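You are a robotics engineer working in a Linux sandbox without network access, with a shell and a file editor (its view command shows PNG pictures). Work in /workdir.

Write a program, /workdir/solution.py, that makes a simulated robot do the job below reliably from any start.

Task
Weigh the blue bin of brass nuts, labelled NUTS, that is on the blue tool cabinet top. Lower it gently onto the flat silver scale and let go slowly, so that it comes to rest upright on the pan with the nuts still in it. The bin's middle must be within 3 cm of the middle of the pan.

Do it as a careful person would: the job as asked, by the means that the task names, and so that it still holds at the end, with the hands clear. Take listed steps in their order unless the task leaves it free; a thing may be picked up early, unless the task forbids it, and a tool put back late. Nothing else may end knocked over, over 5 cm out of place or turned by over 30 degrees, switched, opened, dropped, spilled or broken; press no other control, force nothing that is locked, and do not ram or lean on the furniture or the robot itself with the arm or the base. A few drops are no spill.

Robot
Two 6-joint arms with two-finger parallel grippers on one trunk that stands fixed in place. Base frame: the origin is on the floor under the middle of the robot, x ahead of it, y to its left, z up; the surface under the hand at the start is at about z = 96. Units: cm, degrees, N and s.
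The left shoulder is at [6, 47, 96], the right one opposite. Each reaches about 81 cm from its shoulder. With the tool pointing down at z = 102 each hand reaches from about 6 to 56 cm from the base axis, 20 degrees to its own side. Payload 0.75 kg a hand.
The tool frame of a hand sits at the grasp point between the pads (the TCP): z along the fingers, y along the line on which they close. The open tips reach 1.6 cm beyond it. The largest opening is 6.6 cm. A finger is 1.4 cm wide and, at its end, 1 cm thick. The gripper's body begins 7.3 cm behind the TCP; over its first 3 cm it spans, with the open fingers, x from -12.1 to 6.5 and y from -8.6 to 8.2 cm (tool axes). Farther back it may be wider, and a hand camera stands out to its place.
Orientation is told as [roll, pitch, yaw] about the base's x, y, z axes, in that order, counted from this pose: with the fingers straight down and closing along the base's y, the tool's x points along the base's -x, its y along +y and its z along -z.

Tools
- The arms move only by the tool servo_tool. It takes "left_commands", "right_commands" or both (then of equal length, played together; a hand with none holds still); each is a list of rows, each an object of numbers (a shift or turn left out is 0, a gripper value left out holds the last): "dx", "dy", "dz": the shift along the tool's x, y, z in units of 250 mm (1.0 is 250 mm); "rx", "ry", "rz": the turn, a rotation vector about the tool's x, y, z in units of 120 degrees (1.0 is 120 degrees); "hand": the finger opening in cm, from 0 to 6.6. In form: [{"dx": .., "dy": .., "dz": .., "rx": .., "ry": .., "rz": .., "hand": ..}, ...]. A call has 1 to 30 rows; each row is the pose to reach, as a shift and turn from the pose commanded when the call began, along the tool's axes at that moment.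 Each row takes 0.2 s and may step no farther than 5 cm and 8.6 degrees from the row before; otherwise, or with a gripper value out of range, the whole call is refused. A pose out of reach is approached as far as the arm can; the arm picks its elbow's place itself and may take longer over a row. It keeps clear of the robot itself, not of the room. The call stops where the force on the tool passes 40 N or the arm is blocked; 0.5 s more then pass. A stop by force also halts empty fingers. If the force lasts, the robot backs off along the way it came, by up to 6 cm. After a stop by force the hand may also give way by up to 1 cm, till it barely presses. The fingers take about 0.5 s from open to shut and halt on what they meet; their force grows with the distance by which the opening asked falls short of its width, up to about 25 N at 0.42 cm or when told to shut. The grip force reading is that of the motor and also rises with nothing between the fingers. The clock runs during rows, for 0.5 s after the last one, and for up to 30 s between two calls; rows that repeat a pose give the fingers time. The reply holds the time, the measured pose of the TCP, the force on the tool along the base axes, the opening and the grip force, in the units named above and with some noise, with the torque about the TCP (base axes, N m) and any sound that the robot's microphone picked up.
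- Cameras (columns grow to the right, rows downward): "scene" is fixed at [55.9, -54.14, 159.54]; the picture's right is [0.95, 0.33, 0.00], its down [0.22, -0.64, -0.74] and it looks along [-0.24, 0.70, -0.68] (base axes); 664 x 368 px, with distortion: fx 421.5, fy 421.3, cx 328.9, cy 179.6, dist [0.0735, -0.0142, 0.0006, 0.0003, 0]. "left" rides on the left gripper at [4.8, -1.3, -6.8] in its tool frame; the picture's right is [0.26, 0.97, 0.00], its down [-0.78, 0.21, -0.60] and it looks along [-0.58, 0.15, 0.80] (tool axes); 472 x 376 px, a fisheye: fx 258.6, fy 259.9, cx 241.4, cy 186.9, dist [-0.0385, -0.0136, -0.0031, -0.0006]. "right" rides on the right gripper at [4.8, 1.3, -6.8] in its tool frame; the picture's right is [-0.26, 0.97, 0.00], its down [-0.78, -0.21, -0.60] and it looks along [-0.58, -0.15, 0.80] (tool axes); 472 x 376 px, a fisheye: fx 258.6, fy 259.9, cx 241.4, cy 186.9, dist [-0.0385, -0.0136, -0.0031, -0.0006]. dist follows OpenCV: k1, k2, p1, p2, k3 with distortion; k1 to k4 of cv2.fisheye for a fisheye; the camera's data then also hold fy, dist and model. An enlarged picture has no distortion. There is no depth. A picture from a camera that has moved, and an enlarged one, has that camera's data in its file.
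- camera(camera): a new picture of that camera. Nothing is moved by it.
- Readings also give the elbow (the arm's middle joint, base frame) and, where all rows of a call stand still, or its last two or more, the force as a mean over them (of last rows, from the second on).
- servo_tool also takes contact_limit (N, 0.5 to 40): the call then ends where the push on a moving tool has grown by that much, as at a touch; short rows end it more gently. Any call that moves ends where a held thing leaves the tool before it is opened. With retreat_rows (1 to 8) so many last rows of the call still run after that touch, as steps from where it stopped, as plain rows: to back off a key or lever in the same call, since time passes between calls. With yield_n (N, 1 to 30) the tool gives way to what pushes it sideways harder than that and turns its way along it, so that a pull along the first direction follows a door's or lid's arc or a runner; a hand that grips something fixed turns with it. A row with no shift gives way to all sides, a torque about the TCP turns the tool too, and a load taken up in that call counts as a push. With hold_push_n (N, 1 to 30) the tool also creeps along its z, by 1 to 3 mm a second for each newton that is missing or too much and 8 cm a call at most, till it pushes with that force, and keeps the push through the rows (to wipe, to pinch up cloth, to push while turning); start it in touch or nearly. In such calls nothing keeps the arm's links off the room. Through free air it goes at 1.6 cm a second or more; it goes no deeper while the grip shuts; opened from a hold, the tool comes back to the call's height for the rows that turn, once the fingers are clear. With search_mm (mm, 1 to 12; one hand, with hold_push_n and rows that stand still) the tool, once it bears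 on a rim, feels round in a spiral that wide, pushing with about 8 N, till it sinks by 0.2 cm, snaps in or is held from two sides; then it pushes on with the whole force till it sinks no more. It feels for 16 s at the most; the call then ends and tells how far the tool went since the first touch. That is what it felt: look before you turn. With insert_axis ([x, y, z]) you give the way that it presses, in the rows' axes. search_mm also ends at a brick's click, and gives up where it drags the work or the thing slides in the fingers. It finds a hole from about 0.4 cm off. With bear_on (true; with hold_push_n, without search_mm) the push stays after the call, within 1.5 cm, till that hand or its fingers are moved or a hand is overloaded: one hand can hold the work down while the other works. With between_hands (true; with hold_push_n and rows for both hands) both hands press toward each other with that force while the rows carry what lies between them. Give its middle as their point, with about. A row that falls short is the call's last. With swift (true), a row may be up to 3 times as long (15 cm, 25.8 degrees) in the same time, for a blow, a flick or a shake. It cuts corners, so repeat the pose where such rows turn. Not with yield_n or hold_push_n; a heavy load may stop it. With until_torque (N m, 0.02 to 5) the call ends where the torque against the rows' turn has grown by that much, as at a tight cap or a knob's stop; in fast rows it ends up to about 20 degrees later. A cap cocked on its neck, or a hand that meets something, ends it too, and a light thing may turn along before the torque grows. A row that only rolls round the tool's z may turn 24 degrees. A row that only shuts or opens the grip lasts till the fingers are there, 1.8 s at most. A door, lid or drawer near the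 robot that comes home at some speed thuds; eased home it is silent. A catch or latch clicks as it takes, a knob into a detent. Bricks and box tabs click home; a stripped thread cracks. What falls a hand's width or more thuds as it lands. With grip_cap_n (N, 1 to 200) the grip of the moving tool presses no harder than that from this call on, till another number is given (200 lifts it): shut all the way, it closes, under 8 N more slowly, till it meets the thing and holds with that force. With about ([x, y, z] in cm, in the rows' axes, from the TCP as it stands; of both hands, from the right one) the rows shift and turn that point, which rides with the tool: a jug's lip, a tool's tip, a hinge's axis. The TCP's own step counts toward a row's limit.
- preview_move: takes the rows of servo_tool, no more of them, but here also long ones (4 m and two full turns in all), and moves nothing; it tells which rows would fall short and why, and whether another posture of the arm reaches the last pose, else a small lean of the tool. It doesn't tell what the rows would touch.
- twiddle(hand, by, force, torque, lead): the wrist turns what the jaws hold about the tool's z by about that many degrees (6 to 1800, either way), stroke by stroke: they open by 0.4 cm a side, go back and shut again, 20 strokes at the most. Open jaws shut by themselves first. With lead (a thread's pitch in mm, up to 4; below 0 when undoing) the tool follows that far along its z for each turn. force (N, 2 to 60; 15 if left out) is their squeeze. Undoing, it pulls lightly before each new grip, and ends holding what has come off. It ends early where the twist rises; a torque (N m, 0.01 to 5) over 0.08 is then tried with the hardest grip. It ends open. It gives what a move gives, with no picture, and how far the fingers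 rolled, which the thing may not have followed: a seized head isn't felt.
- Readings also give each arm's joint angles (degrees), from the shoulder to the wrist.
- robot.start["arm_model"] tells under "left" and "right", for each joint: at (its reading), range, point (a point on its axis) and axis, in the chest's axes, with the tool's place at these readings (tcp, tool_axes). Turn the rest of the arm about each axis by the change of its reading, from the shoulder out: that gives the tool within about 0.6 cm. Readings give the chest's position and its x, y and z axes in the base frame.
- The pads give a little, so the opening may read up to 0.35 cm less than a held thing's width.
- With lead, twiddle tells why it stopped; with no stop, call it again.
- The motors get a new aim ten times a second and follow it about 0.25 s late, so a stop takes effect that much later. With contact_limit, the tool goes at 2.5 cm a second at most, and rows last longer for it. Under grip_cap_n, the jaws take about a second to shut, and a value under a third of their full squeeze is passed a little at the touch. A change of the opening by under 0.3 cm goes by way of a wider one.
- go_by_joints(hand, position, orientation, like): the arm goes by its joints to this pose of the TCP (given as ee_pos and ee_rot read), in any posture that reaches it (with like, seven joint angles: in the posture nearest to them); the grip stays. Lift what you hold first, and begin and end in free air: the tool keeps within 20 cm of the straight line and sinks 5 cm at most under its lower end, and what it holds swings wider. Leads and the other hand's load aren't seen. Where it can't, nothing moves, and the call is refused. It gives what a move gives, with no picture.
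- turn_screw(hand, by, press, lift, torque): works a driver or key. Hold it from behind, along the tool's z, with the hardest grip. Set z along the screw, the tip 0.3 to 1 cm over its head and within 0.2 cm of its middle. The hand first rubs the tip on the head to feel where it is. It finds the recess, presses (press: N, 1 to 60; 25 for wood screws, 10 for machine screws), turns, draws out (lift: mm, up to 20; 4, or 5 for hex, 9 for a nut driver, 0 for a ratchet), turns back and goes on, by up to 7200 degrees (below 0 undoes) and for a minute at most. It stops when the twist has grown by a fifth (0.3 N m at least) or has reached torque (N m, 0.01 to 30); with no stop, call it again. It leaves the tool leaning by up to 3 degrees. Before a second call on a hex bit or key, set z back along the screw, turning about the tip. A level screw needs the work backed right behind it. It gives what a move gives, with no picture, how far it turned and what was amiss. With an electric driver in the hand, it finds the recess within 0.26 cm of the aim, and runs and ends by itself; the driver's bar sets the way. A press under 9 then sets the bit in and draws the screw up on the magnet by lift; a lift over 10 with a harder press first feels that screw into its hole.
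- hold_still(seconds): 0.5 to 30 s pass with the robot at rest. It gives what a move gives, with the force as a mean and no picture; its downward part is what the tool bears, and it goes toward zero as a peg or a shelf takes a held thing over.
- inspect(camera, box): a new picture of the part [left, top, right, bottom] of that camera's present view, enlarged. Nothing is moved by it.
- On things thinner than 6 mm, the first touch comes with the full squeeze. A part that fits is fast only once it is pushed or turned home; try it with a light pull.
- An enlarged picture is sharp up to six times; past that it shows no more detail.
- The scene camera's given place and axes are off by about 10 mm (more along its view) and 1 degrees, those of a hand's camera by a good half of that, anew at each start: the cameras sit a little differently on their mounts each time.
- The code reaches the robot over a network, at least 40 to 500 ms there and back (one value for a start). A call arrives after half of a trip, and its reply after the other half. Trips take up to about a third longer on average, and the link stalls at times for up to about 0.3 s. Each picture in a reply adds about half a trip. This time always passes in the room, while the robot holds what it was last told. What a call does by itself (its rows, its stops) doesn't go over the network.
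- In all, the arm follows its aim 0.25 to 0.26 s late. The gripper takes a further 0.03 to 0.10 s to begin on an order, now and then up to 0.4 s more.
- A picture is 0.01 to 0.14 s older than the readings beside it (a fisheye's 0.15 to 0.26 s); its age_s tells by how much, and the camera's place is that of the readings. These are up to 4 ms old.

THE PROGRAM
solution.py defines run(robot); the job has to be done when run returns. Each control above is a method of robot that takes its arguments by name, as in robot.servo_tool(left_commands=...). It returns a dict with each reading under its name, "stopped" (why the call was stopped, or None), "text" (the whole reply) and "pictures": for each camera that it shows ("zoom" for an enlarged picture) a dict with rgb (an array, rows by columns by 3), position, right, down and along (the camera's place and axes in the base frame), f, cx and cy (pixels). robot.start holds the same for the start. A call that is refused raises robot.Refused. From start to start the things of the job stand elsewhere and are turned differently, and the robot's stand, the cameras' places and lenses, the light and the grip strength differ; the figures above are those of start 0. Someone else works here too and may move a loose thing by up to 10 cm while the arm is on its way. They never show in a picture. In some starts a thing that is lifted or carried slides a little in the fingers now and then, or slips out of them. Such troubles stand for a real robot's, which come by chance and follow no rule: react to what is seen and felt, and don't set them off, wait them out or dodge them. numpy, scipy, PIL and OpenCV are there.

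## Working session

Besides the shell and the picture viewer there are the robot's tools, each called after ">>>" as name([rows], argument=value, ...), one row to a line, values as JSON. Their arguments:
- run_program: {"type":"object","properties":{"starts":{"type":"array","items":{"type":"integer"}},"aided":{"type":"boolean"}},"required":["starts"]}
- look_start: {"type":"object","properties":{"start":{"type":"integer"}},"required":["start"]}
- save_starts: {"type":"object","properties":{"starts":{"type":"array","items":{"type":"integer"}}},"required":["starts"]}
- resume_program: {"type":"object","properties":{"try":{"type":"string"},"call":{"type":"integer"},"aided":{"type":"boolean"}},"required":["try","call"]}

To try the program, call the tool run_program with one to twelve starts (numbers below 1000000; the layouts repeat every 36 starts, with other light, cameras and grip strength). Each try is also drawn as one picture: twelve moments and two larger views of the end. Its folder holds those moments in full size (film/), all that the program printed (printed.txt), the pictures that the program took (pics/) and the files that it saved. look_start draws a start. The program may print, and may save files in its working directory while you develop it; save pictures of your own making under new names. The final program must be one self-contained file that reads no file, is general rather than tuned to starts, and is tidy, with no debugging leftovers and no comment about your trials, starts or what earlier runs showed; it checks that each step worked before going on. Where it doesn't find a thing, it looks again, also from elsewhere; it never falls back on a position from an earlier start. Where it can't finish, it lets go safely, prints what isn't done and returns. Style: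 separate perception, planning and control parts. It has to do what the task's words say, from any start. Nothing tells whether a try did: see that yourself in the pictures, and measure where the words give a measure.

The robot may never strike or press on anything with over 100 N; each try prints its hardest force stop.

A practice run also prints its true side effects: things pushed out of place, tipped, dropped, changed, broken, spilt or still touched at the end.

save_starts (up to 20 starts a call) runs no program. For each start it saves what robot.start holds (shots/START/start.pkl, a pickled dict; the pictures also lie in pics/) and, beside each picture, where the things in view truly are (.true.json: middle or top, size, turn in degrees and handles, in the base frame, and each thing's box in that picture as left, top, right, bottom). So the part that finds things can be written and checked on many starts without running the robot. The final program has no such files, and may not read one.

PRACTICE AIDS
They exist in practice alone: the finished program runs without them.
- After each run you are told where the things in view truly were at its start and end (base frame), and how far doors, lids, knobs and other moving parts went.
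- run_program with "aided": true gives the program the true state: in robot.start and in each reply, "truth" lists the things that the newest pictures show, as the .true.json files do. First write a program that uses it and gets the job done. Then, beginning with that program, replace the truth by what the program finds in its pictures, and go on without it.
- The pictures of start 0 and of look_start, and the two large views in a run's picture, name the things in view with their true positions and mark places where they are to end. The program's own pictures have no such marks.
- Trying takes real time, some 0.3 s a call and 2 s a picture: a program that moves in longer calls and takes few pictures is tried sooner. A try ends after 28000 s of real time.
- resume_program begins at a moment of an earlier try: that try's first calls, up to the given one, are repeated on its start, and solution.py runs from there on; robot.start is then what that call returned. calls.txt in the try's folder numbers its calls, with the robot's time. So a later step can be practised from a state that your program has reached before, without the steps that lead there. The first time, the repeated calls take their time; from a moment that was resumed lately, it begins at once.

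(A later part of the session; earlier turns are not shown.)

>>> run_program(starts=[326,330,331,337,344,304,307,310,313,316,319,325])

```text
start 326: the program ran to its end; ended at 230 s after 143 calls; force stops 0; side effects: none; picture: runs/022_start326/film.png
truly, at the start (base frame, cm): blue parts bin middle [40.2, 14.4, 100.4], turned -90.0 degrees; kitchen scale pan top [41.8, -17.4, 97.8], turned -90.0 degrees; brass thumb nut middle [32.6, 12.1, 97.2], turned -80.0 degrees; brass thumb nut middle [36.2, 15.3, 97.2], turned -85.0 degrees; kitchen scale tare button middle [31.4, -22.9, 97.9], slid to -0.0 (shut 0.0, open 0.2); kitchen scale middle [40.0, -17.4, 96.9], turned -90.0 degrees; brass thumb nut middle [40.3, 17.1, 97.2], turned -96.0 degrees; top blue tool cabinet drawer middle [38.1, -2.0, 84.1], slid to 0.0 (shut 0.0, open 37.5); rubber stamp middle [50.0, -30.4, 99.9], turned -80.0 degrees; marker pen middle [60.0, 15.6, 96.9], turned -78.0 degrees; scrap tin middle [62.0, -14.4, 99.0], turned -90.0 degrees; paint brush middle [39.0, 41.0, 90.8], turned -10.0 degrees; ink pad middle [62.0, -29.4, 96.8], turned -90.0 degrees
truly, at the end (base frame, cm): blue parts bin middle [42.1, -16.0, 102.2], turned -105.0 degrees; kitchen scale pan top [41.8, -17.4, 97.8], turned -90.0 degrees; brass thumb nut middle [34.0, -16.1, 99.0], turned -96.0 degrees; brass thumb nut middle [38.4, -14.1, 99.0], turned -101.0 degrees; kitchen scale tare button middle [31.4, -22.9, 97.9], slid to -0.0 (shut 0.0, open 0.2); brass thumb nut middle [42.9, -13.4, 99.0], turned -112.0 degrees; kitchen scale middle [40.0, -17.4, 96.9], turned -90.0 degrees
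truly, parts that move: kitchen scale tare button slides from 0 (shut) to 2 (open) mm: -0 at the start, -0 to -0 on the way, -0 at the end; top blue tool cabinet drawer slides from 0 (shut) to 375 (open) mm: 0 at the start, 0 to 0 on the way, 0 at the end; second blue tool cabinet drawer slides from 0 (shut) to 375 (open) mm: 0 at the start, 0 to 0 on the way, 0 at the end
Setback: the bin has slid too far in the fingers.
The bin stands on the pan with its nuts, and the hands are clear.

start 330: the program ran to its end; ended at 151 s after 103 calls; force stops 0; side effects: none; picture: runs/022_start330/film.png
truly, at the start (base frame, cm): blue parts bin middle [39.4, 15.9, 100.4], turned -90.0 degrees; kitchen scale pan top [41.8, -16.7, 97.8], turned -90.0 degrees; brass thumb nut middle [31.8, 13.6, 97.2], turned -80.0 degrees; kitchen scale tare button middle [31.4, -22.2, 97.9], slid to -0.0 (shut 0.0, open 0.2); brass thumb nut middle [35.4, 16.8, 97.2], turned -85.0 degrees; kitchen scale middle [40.0, -16.7, 96.9], turned -90.0 degrees; brass thumb nut middle [39.5, 18.6, 97.2], turned -96.0 degrees; top blue tool cabinet drawer middle [38.1, -7.0, 84.1], slid to 0.0 (shut 0.0, open 37.5); rubber stamp middle [50.0, -29.7, 99.9], turned -80.0 degrees; marker pen middle [60.0, 16.3, 96.9], turned -78.0 degrees; scrap tin middle [62.0, -13.7, 99.0], turned -90.0 degrees; paint brush middle [39.0, 36.0, 90.8], turned -10.0 degrees; ink pad middle [62.0, -28.7, 96.8], turned -90.0 degrees
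truly, at the end (base frame, cm): blue parts bin middle [42.4, -15.2, 102.2], turned -105.0 degrees; kitchen scale pan top [41.8, -16.7, 97.8], turned -90.0 degrees; kitchen scale tare button middle [31.4, -22.2, 97.9], slid to -0.0 (shut 0.0, open 0.2); rubber stamp middle [50.0, -29.7, 99.9], turned -80.0 degrees; brass thumb nut middle [34.4, -15.4, 99.0], turned -95.0 degrees; kitchen scale middle [40.0, -16.7, 96.9], turned -90.0 degrees; brass thumb nut middle [38.7, -13.2, 99.0], turned -99.0 degrees; brass thumb nut middle [43.1, -12.5, 99.0], turned -111.0 degrees; ink pad middle [62.0, -28.7, 96.8], turned -90.0 degrees
truly, parts that move: kitchen scale tare button slides from 0 (shut) to 2 (open) mm: -0 at the start, -0 to -0 on the way, -0 at the end; top blue tool cabinet drawer slides from 0 (shut) to 375 (open) mm: 0 at the start, 0 to 0 on the way, 0 at the end; second blue tool cabinet drawer slides from 0 (shut) to 375 (open) mm: 0 at the start, 0 to 0 on the way, 0 at the end
The bin stands on the pan with its nuts, and the hands are clear.

start 331: the program ran to its end; ended at 140 s after 104 calls; force stops 0; side effects: none; picture: runs/022_start331/film.png
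truly, at the start (base frame, cm): blue parts bin middle [44.6, 13.2, 100.4], turned -90.0 degrees; kitchen scale pan top [41.8, -21.4, 97.8], turned -90.0 degrees; kitchen scale tare button middle [31.4, -26.9, 97.9], slid to -0.0 (shut 0.0, open 0.2); measuring jug middle [38.0, 49.0, 97.2], turned -70.0 degrees; kitchen scale middle [40.0, -21.4, 96.9], turned -90.0 degrees; brass thumb nut middle [37.0, 10.9, 97.2], turned -80.0 degrees; top blue tool cabinet drawer middle [38.1, -12.0, 84.1], slid to 0.0 (shut 0.0, open 37.5); blue polishing cloth middle [50.3, 70.3, 90.1]; brass thumb nut middle [40.6, 14.1, 97.2], turned -85.0 degrees; rubber stamp middle [50.0, -34.4, 99.9], turned -80.0 degrees; lid middle [64.0, 52.5, 100.6], turned -90.0 degrees; scrap tin middle [62.0, -18.4, 99.0], turned -90.0 degrees; paint brush middle [39.0, 31.0, 90.8], turned -10.0 degrees; desk lamp middle [52.1, 90.0, 112.8], turned -90.0 degrees; parts wash tub middle [64.0, 52.5, 95.4], turned -90.0 degrees; lid middle [62.0, 35.0, 116.0], turned -90.0 degrees
truly, at the end (base frame, cm): blue parts bin middle [42.4, -19.6, 102.2], turned -105.0 degrees; lid middle [62.0, 35.0, 116.0], turned -90.0 degrees; distilled water jug middle [62.0, 35.0, 103.4], turned -90.0 degrees; kitchen scale tare button middle [31.4, -26.9, 97.9], slid to -0.0 (shut 0.0, open 0.2); measuring jug middle [38.0, 49.0, 97.2], turned -70.0 degrees; lid middle [64.0, 52.5, 100.6], turned -90.0 degrees; kitchen scale middle [40.0, -21.4, 96.9], turned -90.0 degrees; brass thumb nut middle [38.7, -17.7, 99.0], turned -100.0 degrees; rubber stamp middle [50.0, -34.4, 99.9], turned -80.0 degrees; paint brush middle [39.0, 31.0, 90.8], turned -10.0 degrees; brass thumb nut middle [43.1, -17.0, 99.0],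 turned -111.0 degrees; parts wash tub middle [64.0, 52.5, 95.4], turned -90.0 degrees; marker pen middle [60.0, 11.6, 96.9], turned -78.0 degrees; ink pad middle [62.0, -33.4, 96.8], turned -90.0 degrees; desk lamp plug middle [72.0, 72.0, 106.0], turned -90.0 degrees
truly, parts that move: kitchen scale tare button slides from 0 (shut) to 2 (open) mm: -0 at the start, -0 to -0 on the way, -0 at the end; top blue tool cabinet drawer slides from 0 (shut) to 375 (open) mm: 0 at the start, 0 to 0 on the way, 0 at the end; desk lamp switch slides from 0 (shut) to 2 (open) mm: -0 at the start, -0 to -0 on the way, -0 at the end; second blue tool cabinet drawer slides from 0 (shut) to 375 (open) mm: 0 at the start, 0 to 0 on the way, 0 at the end
The bin stands on the pan with its nuts, and the hands are clear.

start 337: the program ran to its end; ended at 140 s after 97 calls; force stops 0; side effects: none; picture: runs/022_start337/film.png
truly, at the start (base frame, cm): blue parts bin middle [50.1, 19.8, 100.4], turned -90.0 degrees; kitchen scale pan top [51.8, -10.1, 97.8], turned -90.0 degrees; brass thumb nut middle [42.5, 17.5, 97.2], turned -80.0 degrees; kitchen scale tare button middle [41.4, -15.6, 97.9], slid to -0.0 (shut 0.0, open 0.2); brass thumb nut middle [46.1, 20.7, 97.2], turned -85.0 degrees; brass thumb nut middle [50.2, 22.5, 97.2], turned -96.0 degrees; kitchen scale middle [50.0, -10.1, 96.9], turned -90.0 degrees; paint brush middle [49.0, 41.0, 90.8], turned -10.0 degrees; top blue tool cabinet drawer middle [48.1, -2.0, 84.1], slid to 0.0 (shut 0.0, open 37.5); rubber stamp middle [60.0, -23.1, 99.9], turned -80.0 degrees
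truly, at the end (base frame, cm): blue parts bin middle [52.1, -8.7, 102.2], turned -105.0 degrees; kitchen scale tare button middle [41.4, -15.6, 97.9], slid to -0.0 (shut 0.0, open 0.2); rubber stamp middle [60.0, -23.1, 99.9], turned -80.0 degrees; brass thumb nut middle [44.2, -9.0, 99.0], turned -95.0 degrees; kitchen scale middle [50.0, -10.1, 96.9], turned -90.0 degrees; ink pad middle [72.0, -22.1, 96.8], turned -90.0 degrees
truly, parts that move: kitchen scale tare button slides from 0 (shut) to 2 (open) mm: -0 at the start, -0 to -0 on the way, -0 at the end; top blue tool cabinet drawer slides from 0 (shut) to 375 (open) mm: 0 at the start, 0 to 0 on the way, 0 at the end; second blue tool cabinet drawer slides from 0 (shut) to 375 (open) mm: 0 at the start, 0 to 0 on the way, 0 at the end
The bin stands on the pan with its nuts, and the hands are clear.

start 344: the program ran to its end; ended at 162 s after 92 calls; force stops 0; side effects: none; picture: runs/022_start344/film.png
truly, at the start (base frame, cm): blue parts bin middle [46.1, 19.8, 100.4], turned -90.0 degrees; kitchen scale pan top [46.8, -12.9, 97.8], turned -90.0 degrees; brass thumb nut middle [38.5, 17.5, 97.2], turned -80.0 degrees; kitchen scale tare button middle [36.4, -18.4, 97.9], slid to -0.0 (shut 0.0, open 0.2); brass thumb nut middle [42.1, 20.7, 97.2], turned -85.0 degrees; brass thumb nut middle [46.2, 22.5, 97.2], turned -96.0 degrees; kitchen scale middle [45.0, -12.9, 96.9], turned -90.0 degrees; rubber stamp middle [55.0, -25.9, 99.9], turned -80.0 degrees; top blue tool cabinet drawer middle [43.1, 3.0, 84.1], slid to 0.0 (shut 0.0, open 37.5); marker pen middle [65.0, 20.1, 96.9], turned -78.0 degrees; paint brush middle [44.0, 46.0, 90.8], turned -10.0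 degrees; seal offcut middle [65.4, -9.9, 96.7], turned -90.0 degrees; scrap tin middle [67.0, -9.9, 99.0], turned -90.0 degrees; seal offcut middle [67.0, -9.9, 96.7], turned -84.0 degrees; ink pad middle [67.0, -24.1, 96.8], turned -90.0 degrees; seal offcut middle [68.6, -9.9, 96.7], turned -78.0 degrees
truly, at the end (base frame, cm): blue parts bin middle [47.2, -11.7, 102.2], turned -106.0 degrees; kitchen scale pan top [46.8, -12.9, 97.8], turned -90.0 degrees; kitchen scale tare button middle [36.4, -18.4, 97.9], slid to -0.0 (shut 0.0, open 0.2); brass thumb nut middle [39.4, -11.9, 99.0], turned -96.0 degrees
truly, parts that move: kitchen scale tare button slides from 0 (shut) to 2 (open) mm: -0 at the start, -0 to -0 on the way, -0 at the end; top blue tool cabinet drawer slides from 0 (shut) to 375 (open) mm: 0 at the start, 0 to 0 on the way, 0 at the end; second blue tool cabinet drawer slides from 0 (shut) to 375 (open) mm: 0 at the start, 0 to 0 on the way, 0 at the end
The bin stands on the pan with its nuts, and the hands are clear.

start 304: the program ran to its end; ended at 133 s after 89 calls; force stops 0; side effects: none; picture: runs/022_start304/film.png
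truly, at the start (base frame, cm): blue parts bin middle [53.5, 21.6, 100.4], turned -90.0 degrees; kitchen scale pan top [51.8, -7.4, 97.8], turned -90.0 degrees; kitchen scale tare button middle [41.4, -12.9, 97.9], slid to -0.0 (shut 0.0, open 0.2); kitchen scale middle [50.0, -7.4, 96.9], turned -90.0 degrees; measuring jug middle [48.0, 69.0, 97.2], turned -70.0 degrees; rubber stamp middle [60.0, -20.4, 99.9], turned -80.0 degrees; brass thumb nut middle [45.9, 19.3, 97.2], turned -80.0 degrees; paint brush middle [49.0, 51.0, 90.8], turned -10.0 degrees; top blue tool cabinet drawer middle [48.1, 8.0, 84.1], slid to 0.0 (shut 0.0, open 37.5); brass thumb nut middle [49.5, 22.5, 97.2], turned -85.0 degrees
truly, at the end (base frame, cm): blue parts bin middle [52.0, -5.9, 102.2], turned -105.0 degrees; kitchen scale pan top [51.8, -7.4, 97.8], turned -90.0 degrees; kitchen scale tare button middle [41.4, -12.9, 97.9], slid to -0.0 (shut 0.0, open 0.2); brass thumb nut middle [44.1, -6.1, 99.0], turned -95.0 degrees; brass thumb nut middle [48.5, -4.0, 99.0], turned -99.0 degrees; kitchen scale middle [50.0, -7.4, 96.9], turned -90.0 degrees
truly, parts that move: kitchen scale tare button slides from 0 (shut) to 2 (open) mm: -0 at the start, -0 to -0 on the way, -0 at the end; top blue tool cabinet drawer slides from 0 (shut) to 375 (open) mm: 0 at the start, 0 to 0 on the way, 0 at the end; second blue tool cabinet drawer slides from 0 (shut) to 375 (open) mm: 0 at the start, 0 to 0 on the way, 0 at the end
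The bin stands on the pan with its nuts, and the hands are clear.

start 307: the program ran to its end; ended at 114 s after 85 calls; force stops 0; side effects: none; picture: runs/022_start307/film.png
truly, at the start (base frame, cm): blue parts bin middle [40.2, 25.2, 100.4], turned -90.0 degrees; kitchen scale pan top [43.7, -3.0, 97.8], turned -90.0 degrees; brass thumb nut middle [32.6, 22.9, 97.2], turned -80.0 degrees; brass thumb nut middle [36.2, 26.1, 97.2], turned -85.0 degrees; brass thumb nut middle [40.3, 27.9, 97.2], turned -96.0 degrees; kitchen scale middle [41.9, -3.0, 96.9], turned -90.0 degrees; top blue tool cabinet drawer middle [38.1, 8.0, 84.1], slid to 0.0 (shut 0.0, open 37.5); kitchen scale tare button middle [33.3, -8.5, 97.9], slid to -0.0 (shut 0.0, open 0.2); paint brush middle [39.0, 51.0, 90.8], turned -10.0 degrees; marker pen middle [61.9, 30.0, 96.9], turned -78.0 degrees; rubber stamp middle [51.9, -16.0, 99.9], turned -80.0 degrees
truly, at the end (base frame, cm): blue parts bin middle [44.1, -1.6, 102.2], turned -105.0 degrees; kitchen scale pan top [43.7, -3.0, 97.8], turned -90.0 degrees; kitchen scale tare button middle [33.3, -8.5, 97.9], slid to -0.0 (shut 0.0, open 0.2); brass thumb nut middle [40.2, 0.4, 99.0], turned -100.0 degrees; kitchen scale middle [41.9, -3.0, 96.9], turned -90.0 degrees
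truly, parts that move: top blue tool cabinet drawer slides from 0 (shut) to 375 (open) mm: 0 at the start, 0 to 0 on the way, 0 at the end; kitchen scale tare button slides from 0 (shut) to 2 (open) mm: -0 at the start, -0 to -0 on the way, -0 at the end; second blue tool cabinet drawer slides from 0 (shut) to 375 (open) mm: 0 at the start, 0 to 0 on the way, 0 at the end
The bin stands on the pan with its nuts, and the hands are clear.

start 310: the program ran to its end; ended at 117 s after 72 calls; force stops 0; side effects: none; picture: runs/022_start310/film.png
truly, at the start (base frame, cm): blue parts bin middle [47.9, 16.8, 100.4], turned -90.0 degrees; kitchen scale pan top [46.8, -1.7, 97.8], turned -90.0 degrees; brass thumb nut middle [40.3, 14.5, 97.2], turned -80.0 degrees; brass thumb nut middle [43.9, 17.7, 97.2], turned -85.0 degrees; brass thumb nut middle [48.0, 19.5, 97.2], turned -96.0 degrees; kitchen scale middle [45.0, -1.7, 96.9], turned -90.0 degrees; kitchen scale tare button middle [36.4, -7.2, 97.9], slid to -0.0 (shut 0.0, open 0.2); top blue tool cabinet drawer middle [43.1, 13.0, 84.1], slid to 0.0 (shut 0.0, open 37.5); marker pen middle [65.0, 31.3, 96.9], turned -78.0 degrees; scrap tin middle [67.0, 1.3, 99.0], turned -90.0 degrees; rubber stamp middle [55.0, -14.7, 99.9], turned -80.0 degrees
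truly, at the end (base frame, cm): blue parts bin middle [47.4, -0.5, 102.2], turned -105.0 degrees; kitchen scale pan top [46.8, -1.7, 97.8], turned -90.0 degrees; kitchen scale tare button middle [36.4, -7.2, 97.9], slid to -0.0 (shut 0.0, open 0.2); brass thumb nut middle [39.4, -0.7, 99.0], turned -95.0 degrees; brass thumb nut middle [43.7, 1.4, 99.0], turned -100.0 degrees; kitchen scale middle [45.0, -1.7, 96.9], turned -90.0 degrees; brass thumb nut middle [48.1, 2.1, 99.0], turned -111.0 degrees
truly, parts that move: kitchen scale tare button slides from 0 (shut) to 2 (open) mm: -0 at the start, -0 to -0 on the way, -0 at the end; top blue tool cabinet drawer slides from 0 (shut) to 375 (open) mm: 0 at the start, 0 to 0 on the way, 0 at the end; second blue tool cabinet drawer slides from 0 (shut) to 375 (open) mm: 0 at the start, 0 to 0 on the way, 0 at the end
The bin stands on the pan with its nuts, and the hands are clear.

start 313: the program ran to its end; ended at 136 s after 78 calls; force stops 0; side effects: none; picture: runs/022_start313/film.png
truly, at the start (base frame, cm): blue parts bin middle [48.0, 19.5, 100.4], turned -90.0 degrees; kitchen scale pan top [46.8, -0.7, 97.8], turned -90.0 degrees; brass thumb nut middle [44.0, 20.4, 97.2], turned -85.0 degrees; brass thumb nut middle [48.1, 22.2, 97.2], turned -96.0 degrees; kitchen scale middle [45.0, -0.7, 96.9], turned -90.0 degrees; kitchen scale tare button middle [36.4, -6.2, 97.9], slid to -0.0 (shut 0.0, open 0.2); top blue tool cabinet drawer middle [43.1, 13.0, 84.1], slid to 0.0 (shut 0.0, open 37.5); marker pen middle [65.0, 32.3, 96.9], turned -78.0 degrees; rubber stamp middle [55.0, -13.7, 99.9], turned -80.0 degrees
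truly, at the end (base frame, cm): blue parts bin middle [47.1, 0.6, 102.2], turned -105.0 degrees; kitchen scale pan top [46.8, -0.7, 97.8], turned -90.0 degrees; rubber stamp middle [55.0, -13.7, 99.9], turned -80.0 degrees; kitchen scale tare button middle [36.4, -6.2, 97.9], slid to -0.0 (shut 0.0, open 0.2)
truly, parts that move: kitchen scale tare button slides from 0 (shut) to 2 (open) mm: -0 at the start, -0 to -0 on the way, -0 at the end; top blue tool cabinet drawer slides from 0 (shut) to 375 (open) mm: 0 at the start, 0 to 0 on the way, 0 at the end; second blue tool cabinet drawer slides from 0 (shut) to 375 (open) mm: 0 at the start, 0 to 0 on the way, 0 at the end
The bin stands on the pan with its nuts, and the hands are clear.

start 316: the program ran to its end; ended at 141 s after 92 calls; force stops 0; side effects: none; picture: runs/022_start316/film.png
truly, at the start (base frame, cm): blue parts bin middle [48.3, 6.8, 100.4], turned -90.0 degrees; kitchen scale pan top [46.8, -23.7, 97.8], turned -90.0 degrees; kitchen scale tare button middle [36.4, -29.2, 97.9], slid to -0.0 (shut 0.0, open 0.2); brass thumb nut middle [40.7, 4.5, 97.2], turned -80.0 degrees; kitchen scale middle [45.0, -23.7, 96.9], turned -90.0 degrees; brass thumb nut middle [44.3, 7.7, 97.2], turned -85.0 degrees; brass thumb nut middle [48.4, 9.5, 97.2], turned -96.0 degrees; top blue tool cabinet drawer middle [43.1, -17.0, 84.1], slid to 0.0 (shut 0.0, open 37.5); paint brush middle [44.0, 26.0, 90.8], turned -10.0 degrees; rubber stamp middle [55.0, -36.7, 99.9], turned -80.0 degrees; seal offcut middle [65.4, -20.7, 96.7], turned -90.0 degrees; scrap tin middle [67.0, -20.7, 99.0], turned -90.0 degrees; seal offcut middle [67.0, -20.7, 96.7], turned -84.0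 degrees; marker pen middle [65.0, 9.3, 96.9], turned -78.0 degrees; measuring jug middle [43.0, 44.0, 97.2], turned -70.0 degrees; seal offcut middle [68.6, -20.7, 96.7], turned -78.0 degrees
truly, at the end (base frame, cm): blue parts bin middle [47.6, -22.0, 102.2], turned -105.0 degrees; kitchen scale pan top [46.8, -23.7, 97.8], turned -90.0 degrees; kitchen scale tare button middle [36.4, -29.2, 97.9], slid to -0.0 (shut 0.0, open 0.2); brass thumb nut middle [39.8, -22.1, 99.0], turned -95.0 degrees; brass thumb nut middle [44.0, -20.2, 99.0], turned -101.0 degrees; kitchen scale middle [45.0, -23.7, 96.9], turned -90.0 degrees; rubber stamp middle [55.0, -36.7, 99.9], turned -80.0 degrees; brass thumb nut middle [48.5, -19.5, 99.0], turned -112.0 degrees; ink pad middle [67.0, -35.7, 96.8], turned -90.0 degrees
truly, parts that move: kitchen scale tare button slides from 0 (shut) to 2 (open) mm: -0 at the start, -0 to -0 on the way, -0 at the end; top blue tool cabinet drawer slides from 0 (shut) to 375 (open) mm: 0 at the start, 0 to 0 on the way, 0 at the end; second blue tool cabinet drawer slides from 0 (shut) to 375 (open) mm: 0 at the start, 0 to 0 on the way, 0 at the end
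The bin stands on the pan with its nuts, and the hands are clear.

start 319: the program ran to its end; ended at 170 s after 109 calls; force stops 0; side effects: none; picture: runs/022_start319/film.png
truly, at the start (base frame, cm): blue parts bin middle [50.2, 10.1, 100.4], turned -90.0 degrees; kitchen scale pan top [51.8, -7.8, 97.8], turned -90.0 degrees; kitchen scale tare button middle [41.4, -13.3, 97.9], slid to -0.0 (shut 0.0, open 0.2); measuring jug middle [48.0, 69.0, 97.2], turned -70.0 degrees; kitchen scale middle [50.0, -7.8, 96.9], turned -90.0 degrees; brass thumb nut middle [42.6, 7.8, 97.2], turned -80.0 degrees; brass thumb nut middle [46.2, 11.0, 97.2], turned -85.0 degrees; paint brush middle [49.0, 51.0, 90.8], turned -10.0 degrees; rubber stamp middle [60.0, -20.8, 99.9], turned -80.0 degrees; brass thumb nut middle [50.3, 12.8, 97.2], turned -96.0 degrees; top blue tool cabinet drawer middle [48.1, 8.0, 84.1], slid to 0.0 (shut 0.0, open 37.5)
truly, at the end (base frame, cm): blue parts bin middle [52.4, -6.6, 102.2], turned -106.0 degrees; kitchen scale pan top [51.8, -7.8, 97.8], turned -90.0 degrees; kitchen scale tare button middle [41.4, -13.3, 97.9], slid to -0.0 (shut 0.0, open 0.2); brass thumb nut middle [44.2, -3.8, 99.0], turned -99.0 degrees
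truly, parts that move: kitchen scale tare button slides from 0 (shut) to 2 (open) mm: -0 at the start, -0 to -0 on the way, -0 at the end; top blue tool cabinet drawer slides from 0 (shut) to 375 (open) mm: 0 at the start, 0 to 0 on the way, 0 at the end; second blue tool cabinet drawer slides from 0 (shut) to 375 (open) mm: 0 at the start, 0 to 0 on the way, 0 at the end
Setback: the right arm was stopped (stopped in row 3 (right hand): the held thing left the tool; the commanded pose is now the measured one).
The bin stands on the pan with its nuts, and the hands are clear.

start 325: the program ran to its end; ended at 143 s after 99 calls; force stops 0; side effects: none; picture: runs/022_start325/film.png
truly, at the start (base frame, cm): blue parts bin middle [39.5, 29.8, 100.4], turned -90.0 degrees; kitchen scale pan top [41.8, -5.6, 97.8], turned -90.0 degrees; brass thumb nut middle [31.9, 27.5, 97.2], turned -80.0 degrees; brass thumb nut middle [35.5, 30.7, 97.2], turned -85.0 degrees; brass thumb nut middle [39.6, 32.5, 97.2], turned -96.0 degrees; kitchen scale middle [40.0, -5.6, 96.9], turned -90.0 degrees; top blue tool cabinet drawer middle [38.1, 8.0, 84.1], slid to 0.0 (shut 0.0, open 37.5); marker pen middle [60.0, 27.4, 96.9], turned -78.0 degrees; kitchen scale tare button middle [31.4, -11.1, 97.9], slid to -0.0 (shut 0.0, open 0.2); rubber stamp middle [50.0, -18.6, 99.9], turned -80.0 degrees; paint brush middle [39.0, 51.0, 90.8], turned -10.0 degrees
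truly, at the end (base frame, cm): blue parts bin middle [42.2, -4.3, 102.2], turned -105.0 degrees; kitchen scale pan top [41.8, -5.6, 97.8], turned -90.0 degrees; lid middle [62.0, 55.0, 116.0], turned -90.0 degrees; kitchen scale tare button middle [31.4, -11.1, 97.9], slid to -0.0 (shut 0.0, open 0.2); rubber stamp middle [50.0, -18.6, 99.9], turned -80.0 degrees; paint brush middle [39.0, 51.0, 90.8], turned -10.0 degrees; kitchen scale middle [40.0, -5.6, 96.9], turned -90.0 degrees; distilled water jug middle [62.0, 55.0, 103.4], turned -90.0 degrees; brass thumb nut middle [42.9, -1.7, 99.0], turned -111.0 degrees; marker pen middle [60.0, 27.4, 96.9], turned -78.0 degrees; ink pad middle [62.0, -17.6, 96.8], turned -90.0 degrees; measuring jug middle [38.0, 69.0, 97.2], turned -70.0 degrees
truly, parts that move: top blue tool cabinet drawer slides from 0 (shut) to 375 (open) mm: 0 at the start, 0 to 0 on the way, 0 at the end; kitchen scale tare button slides from 0 (shut) to 2 (open) mm: -0 at the start, -0 to -0 on the way, -0 at the end; second blue tool cabinet drawer slides from 0 (shut) to 375 (open) mm: 0 at the start, 0 to 0 on the way, 0 at the end
The bin stands on the pan with its nuts, and the hands are clear.
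```

View /workdir/runs/022_start319/film.png

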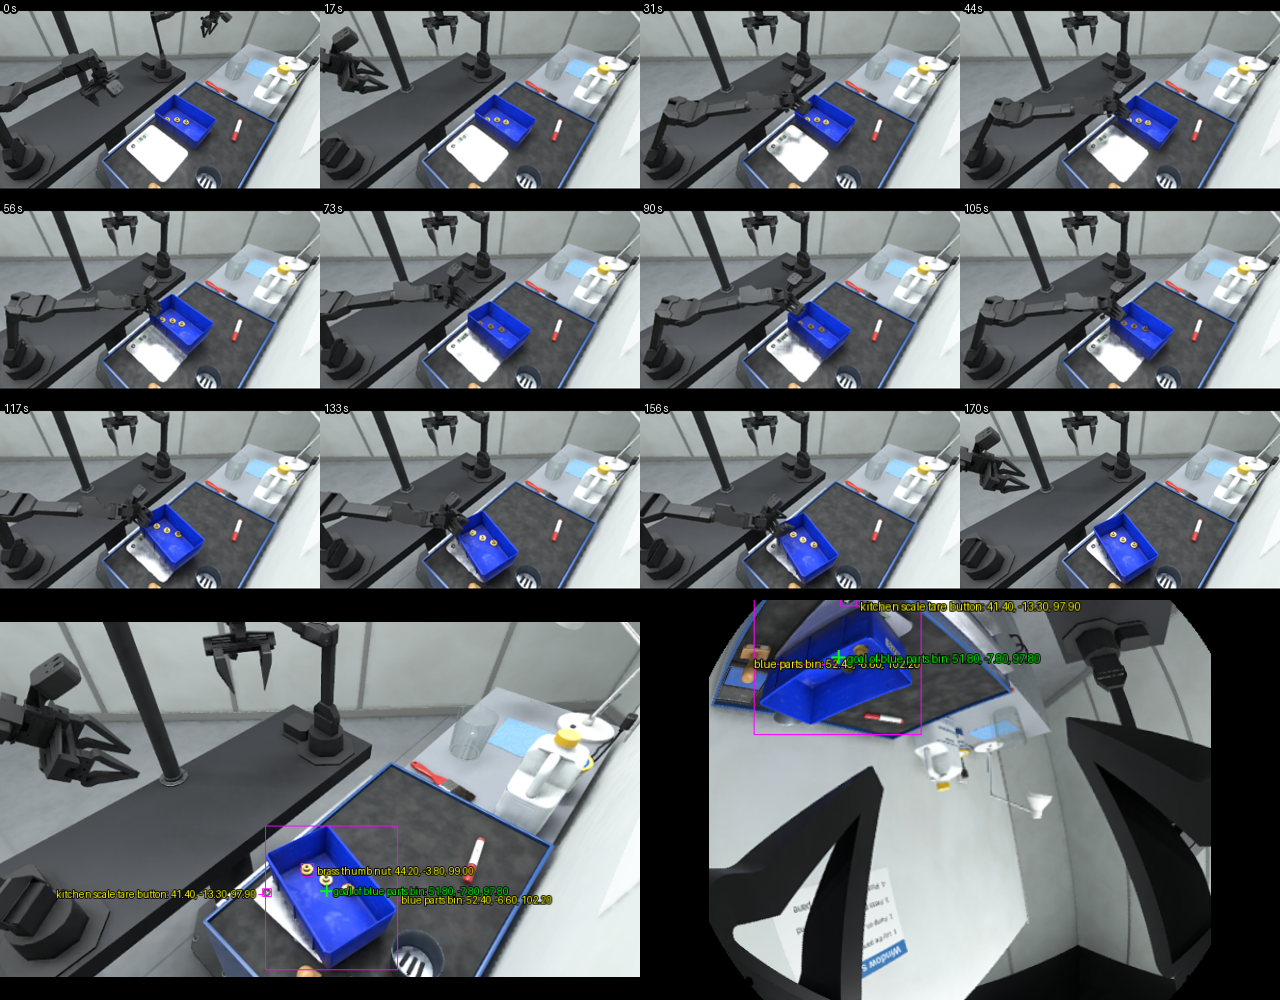

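View /workdir/runs/022_start313/film.png

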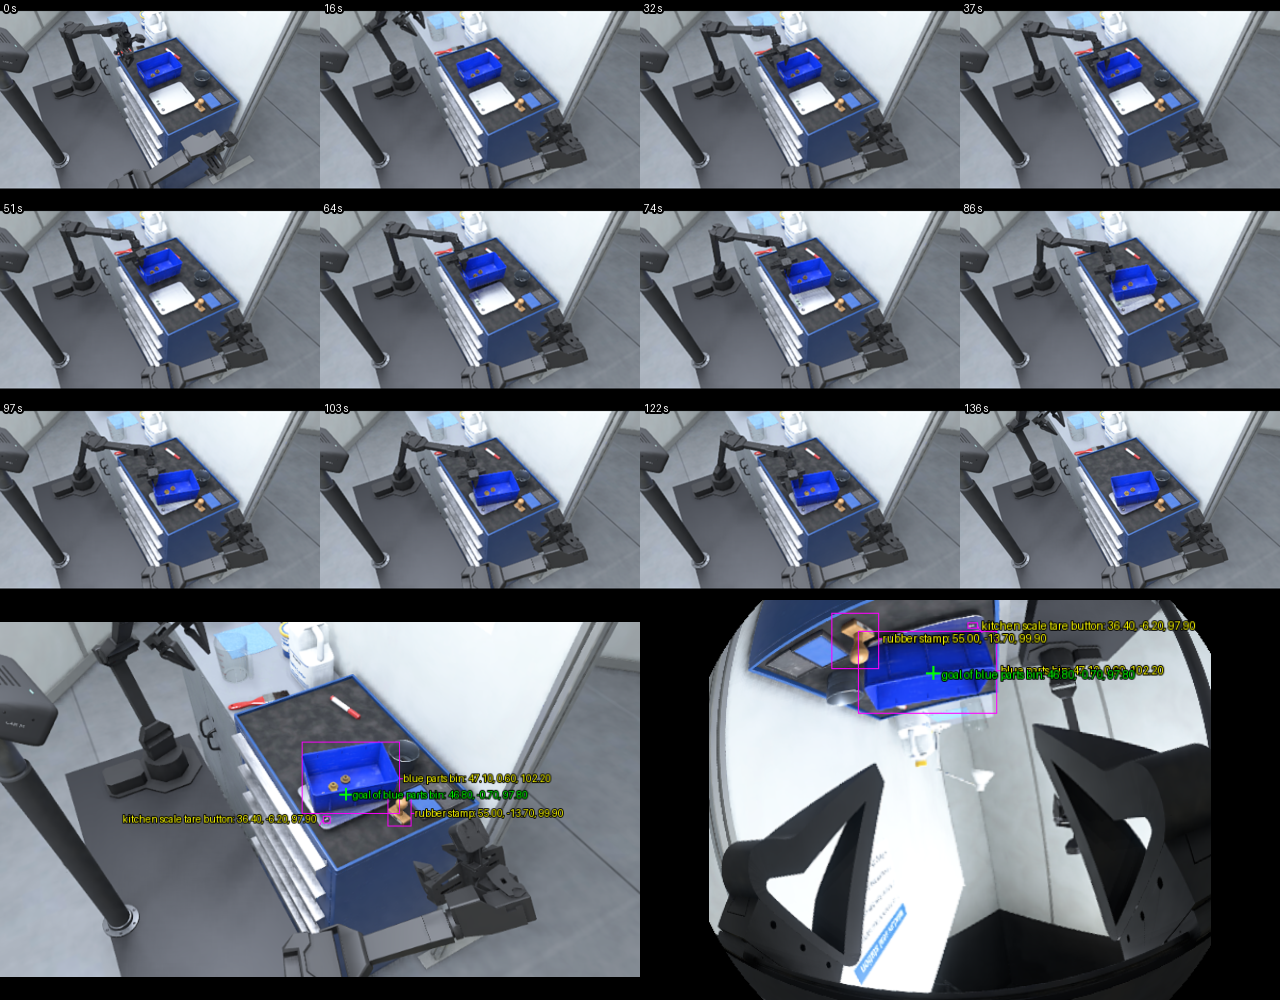

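```bash
cd /workdir && ls runs/022_start319 runs/022_start319/pics | head -100 | tr '\n' ' '; echo; cut -c1-170 runs/022_start319/calls.txt | sed -n 1,60p
```

```text
runs/022_start319: calls.txt film film.png pics printed.txt solution.py  runs/022_start319/pics: 000_left.json 000_left.png 000_right.json 000_right.png 000_scene.json 000_scene.png 005_zoom.json 005_zoom.png 006_zoom.json 006_zoom.png 007_zoom.json 007_zoom.png 010_zoom.json 010_zoom.png 011_zoom.json 011_zoom.png 017_zoom.json 017_zoom.png 018_zoom.json 018_zoom.png 023_zoom.json 023_zoom.png 024_zoom.json 024_zoom.png 027_zoom.json 027_zoom.png 028_zoom.json 028_zoom.png 033_zoom.json 033_zoom.png 034_zoom.json 034_zoom.png 037_zoom.json 037_zoom.png 038_zoom.json 038_zoom.png 052_zoom.json 052_zoom.png 053_zoom.json 053_zoom.png 054_zoom.json 054_zoom.png 058_zoom.json 058_zoom.png 059_zoom.json 059_zoom.png 064_zoom.json 064_zoom.png 065_zoom.json 065_zoom.png 071_zoom.json 071_zoom.png 072_zoom.json 072_zoom.png 075_zoom.json 075_zoom.png 076_zoom.json 076_zoom.png 081_zoom.json 081_zoom.png 082_zoom.json 082_zoom.png 085_zoom.json 085_zoom.png 086_zoom.json 086_zoom.png 090_zoom.json 090_zoom.png 091_zoom.json 091_zoom.png 094_zoom.json 094_zoom.png 095_zoom.json 095_zoom.png 114_zoom.json 114_zoom.png 115_zoom.json 115_zoom.png 126_right.json 126_right.png 128_zoom.json 128_zoom.png 129_zoom.json 129_zoom.png 130_zoom.json 130_zoom.png 
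1 10.6 s servo_tool
2 17.0 s servo_tool
3 17.1 s inspect
4 17.2 s inspect
5 17.4 s inspect
6 25.1 s servo_tool
7 25.2 s inspect
8 25.4 s inspect
9 27.8 s servo_tool
10 29.4 s servo_tool
11 31.0 s servo_tool
12 32.6 s servo_tool
13 32.7 s inspect
14 32.9 s inspect
15 35.2 s servo_tool
16 36.8 s servo_tool
17 38.0 s servo_tool
18 38.1 s inspect
19 38.3 s inspect
20 43.8 s servo_tool
21 43.9 s inspect
22 44.0 s inspect
23 46.2 s servo_tool
24 47.9 s servo_tool
25 49.3 s servo_tool
26 49.4 s inspect
27 49.5 s inspect
28 51.8 s servo_tool
29 53.2 s servo_tool
30 53.3 s inspect
31 53.5 s inspect
32 55.5 s servo_tool
33 56.9 s servo_tool
34 58.0 s servo_tool
35 59.6 s servo_tool
36 61.2 s servo_tool
37 62.8 s servo_tool
38 64.4 s servo_tool
39 66.0 s servo_tool
40 72.9 s servo_tool
41 76.7 s servo_tool
42 76.8 s inspect
43 77.0 s inspect
44 77.1 s inspect
45 84.9 s servo_tool
46 86.1 s servo_tool
47 86.2 s inspect
48 86.3 s inspect
49 88.6 s servo_tool
50 90.2 s servo_tool
51 91.8 s servo_tool
52 91.9 s inspect
53 92.0 s inspect
54 94.4 s servo_tool
55 96.0 s servo_tool
56 97.6 s servo_tool
57 99.0 s servo_tool
58 99.1 s inspect
59 99.2 s inspect
60 104.8 s servo_tool
```

```bash
cd /workdir && cat > dev/ends.py <<'E'
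import sys,glob,re
from PIL import Image, ImageDraw
runs=sorted(glob.glob(sys.argv[1]))
W,H=300,225
per=2
sheet=Image.new('RGB',(W*2*per,H*((len(runs)+per-1)//per)))
for k,r in enumerate(runs):
    pics=sorted(p for p in glob.glob(r+'/pics/*.png'))
    for j,p in enumerate([pics[-4],pics[-1]]):
        im=Image.open(p).convert('RGB'); im.thumbnail((W,H))
        ImageDraw.Draw(im).text((3,3),r.split('start')[-1]+' '+p.split('/')[-1],fill=(255,255,0))
        sheet.paste(im,((k%per*2+j)*W,k//per*H))
sheet.save(sys.argv[2])
E
python dev/ends.py 'runs/022_*' pics/ends022.png
```

```text
(no output)
```

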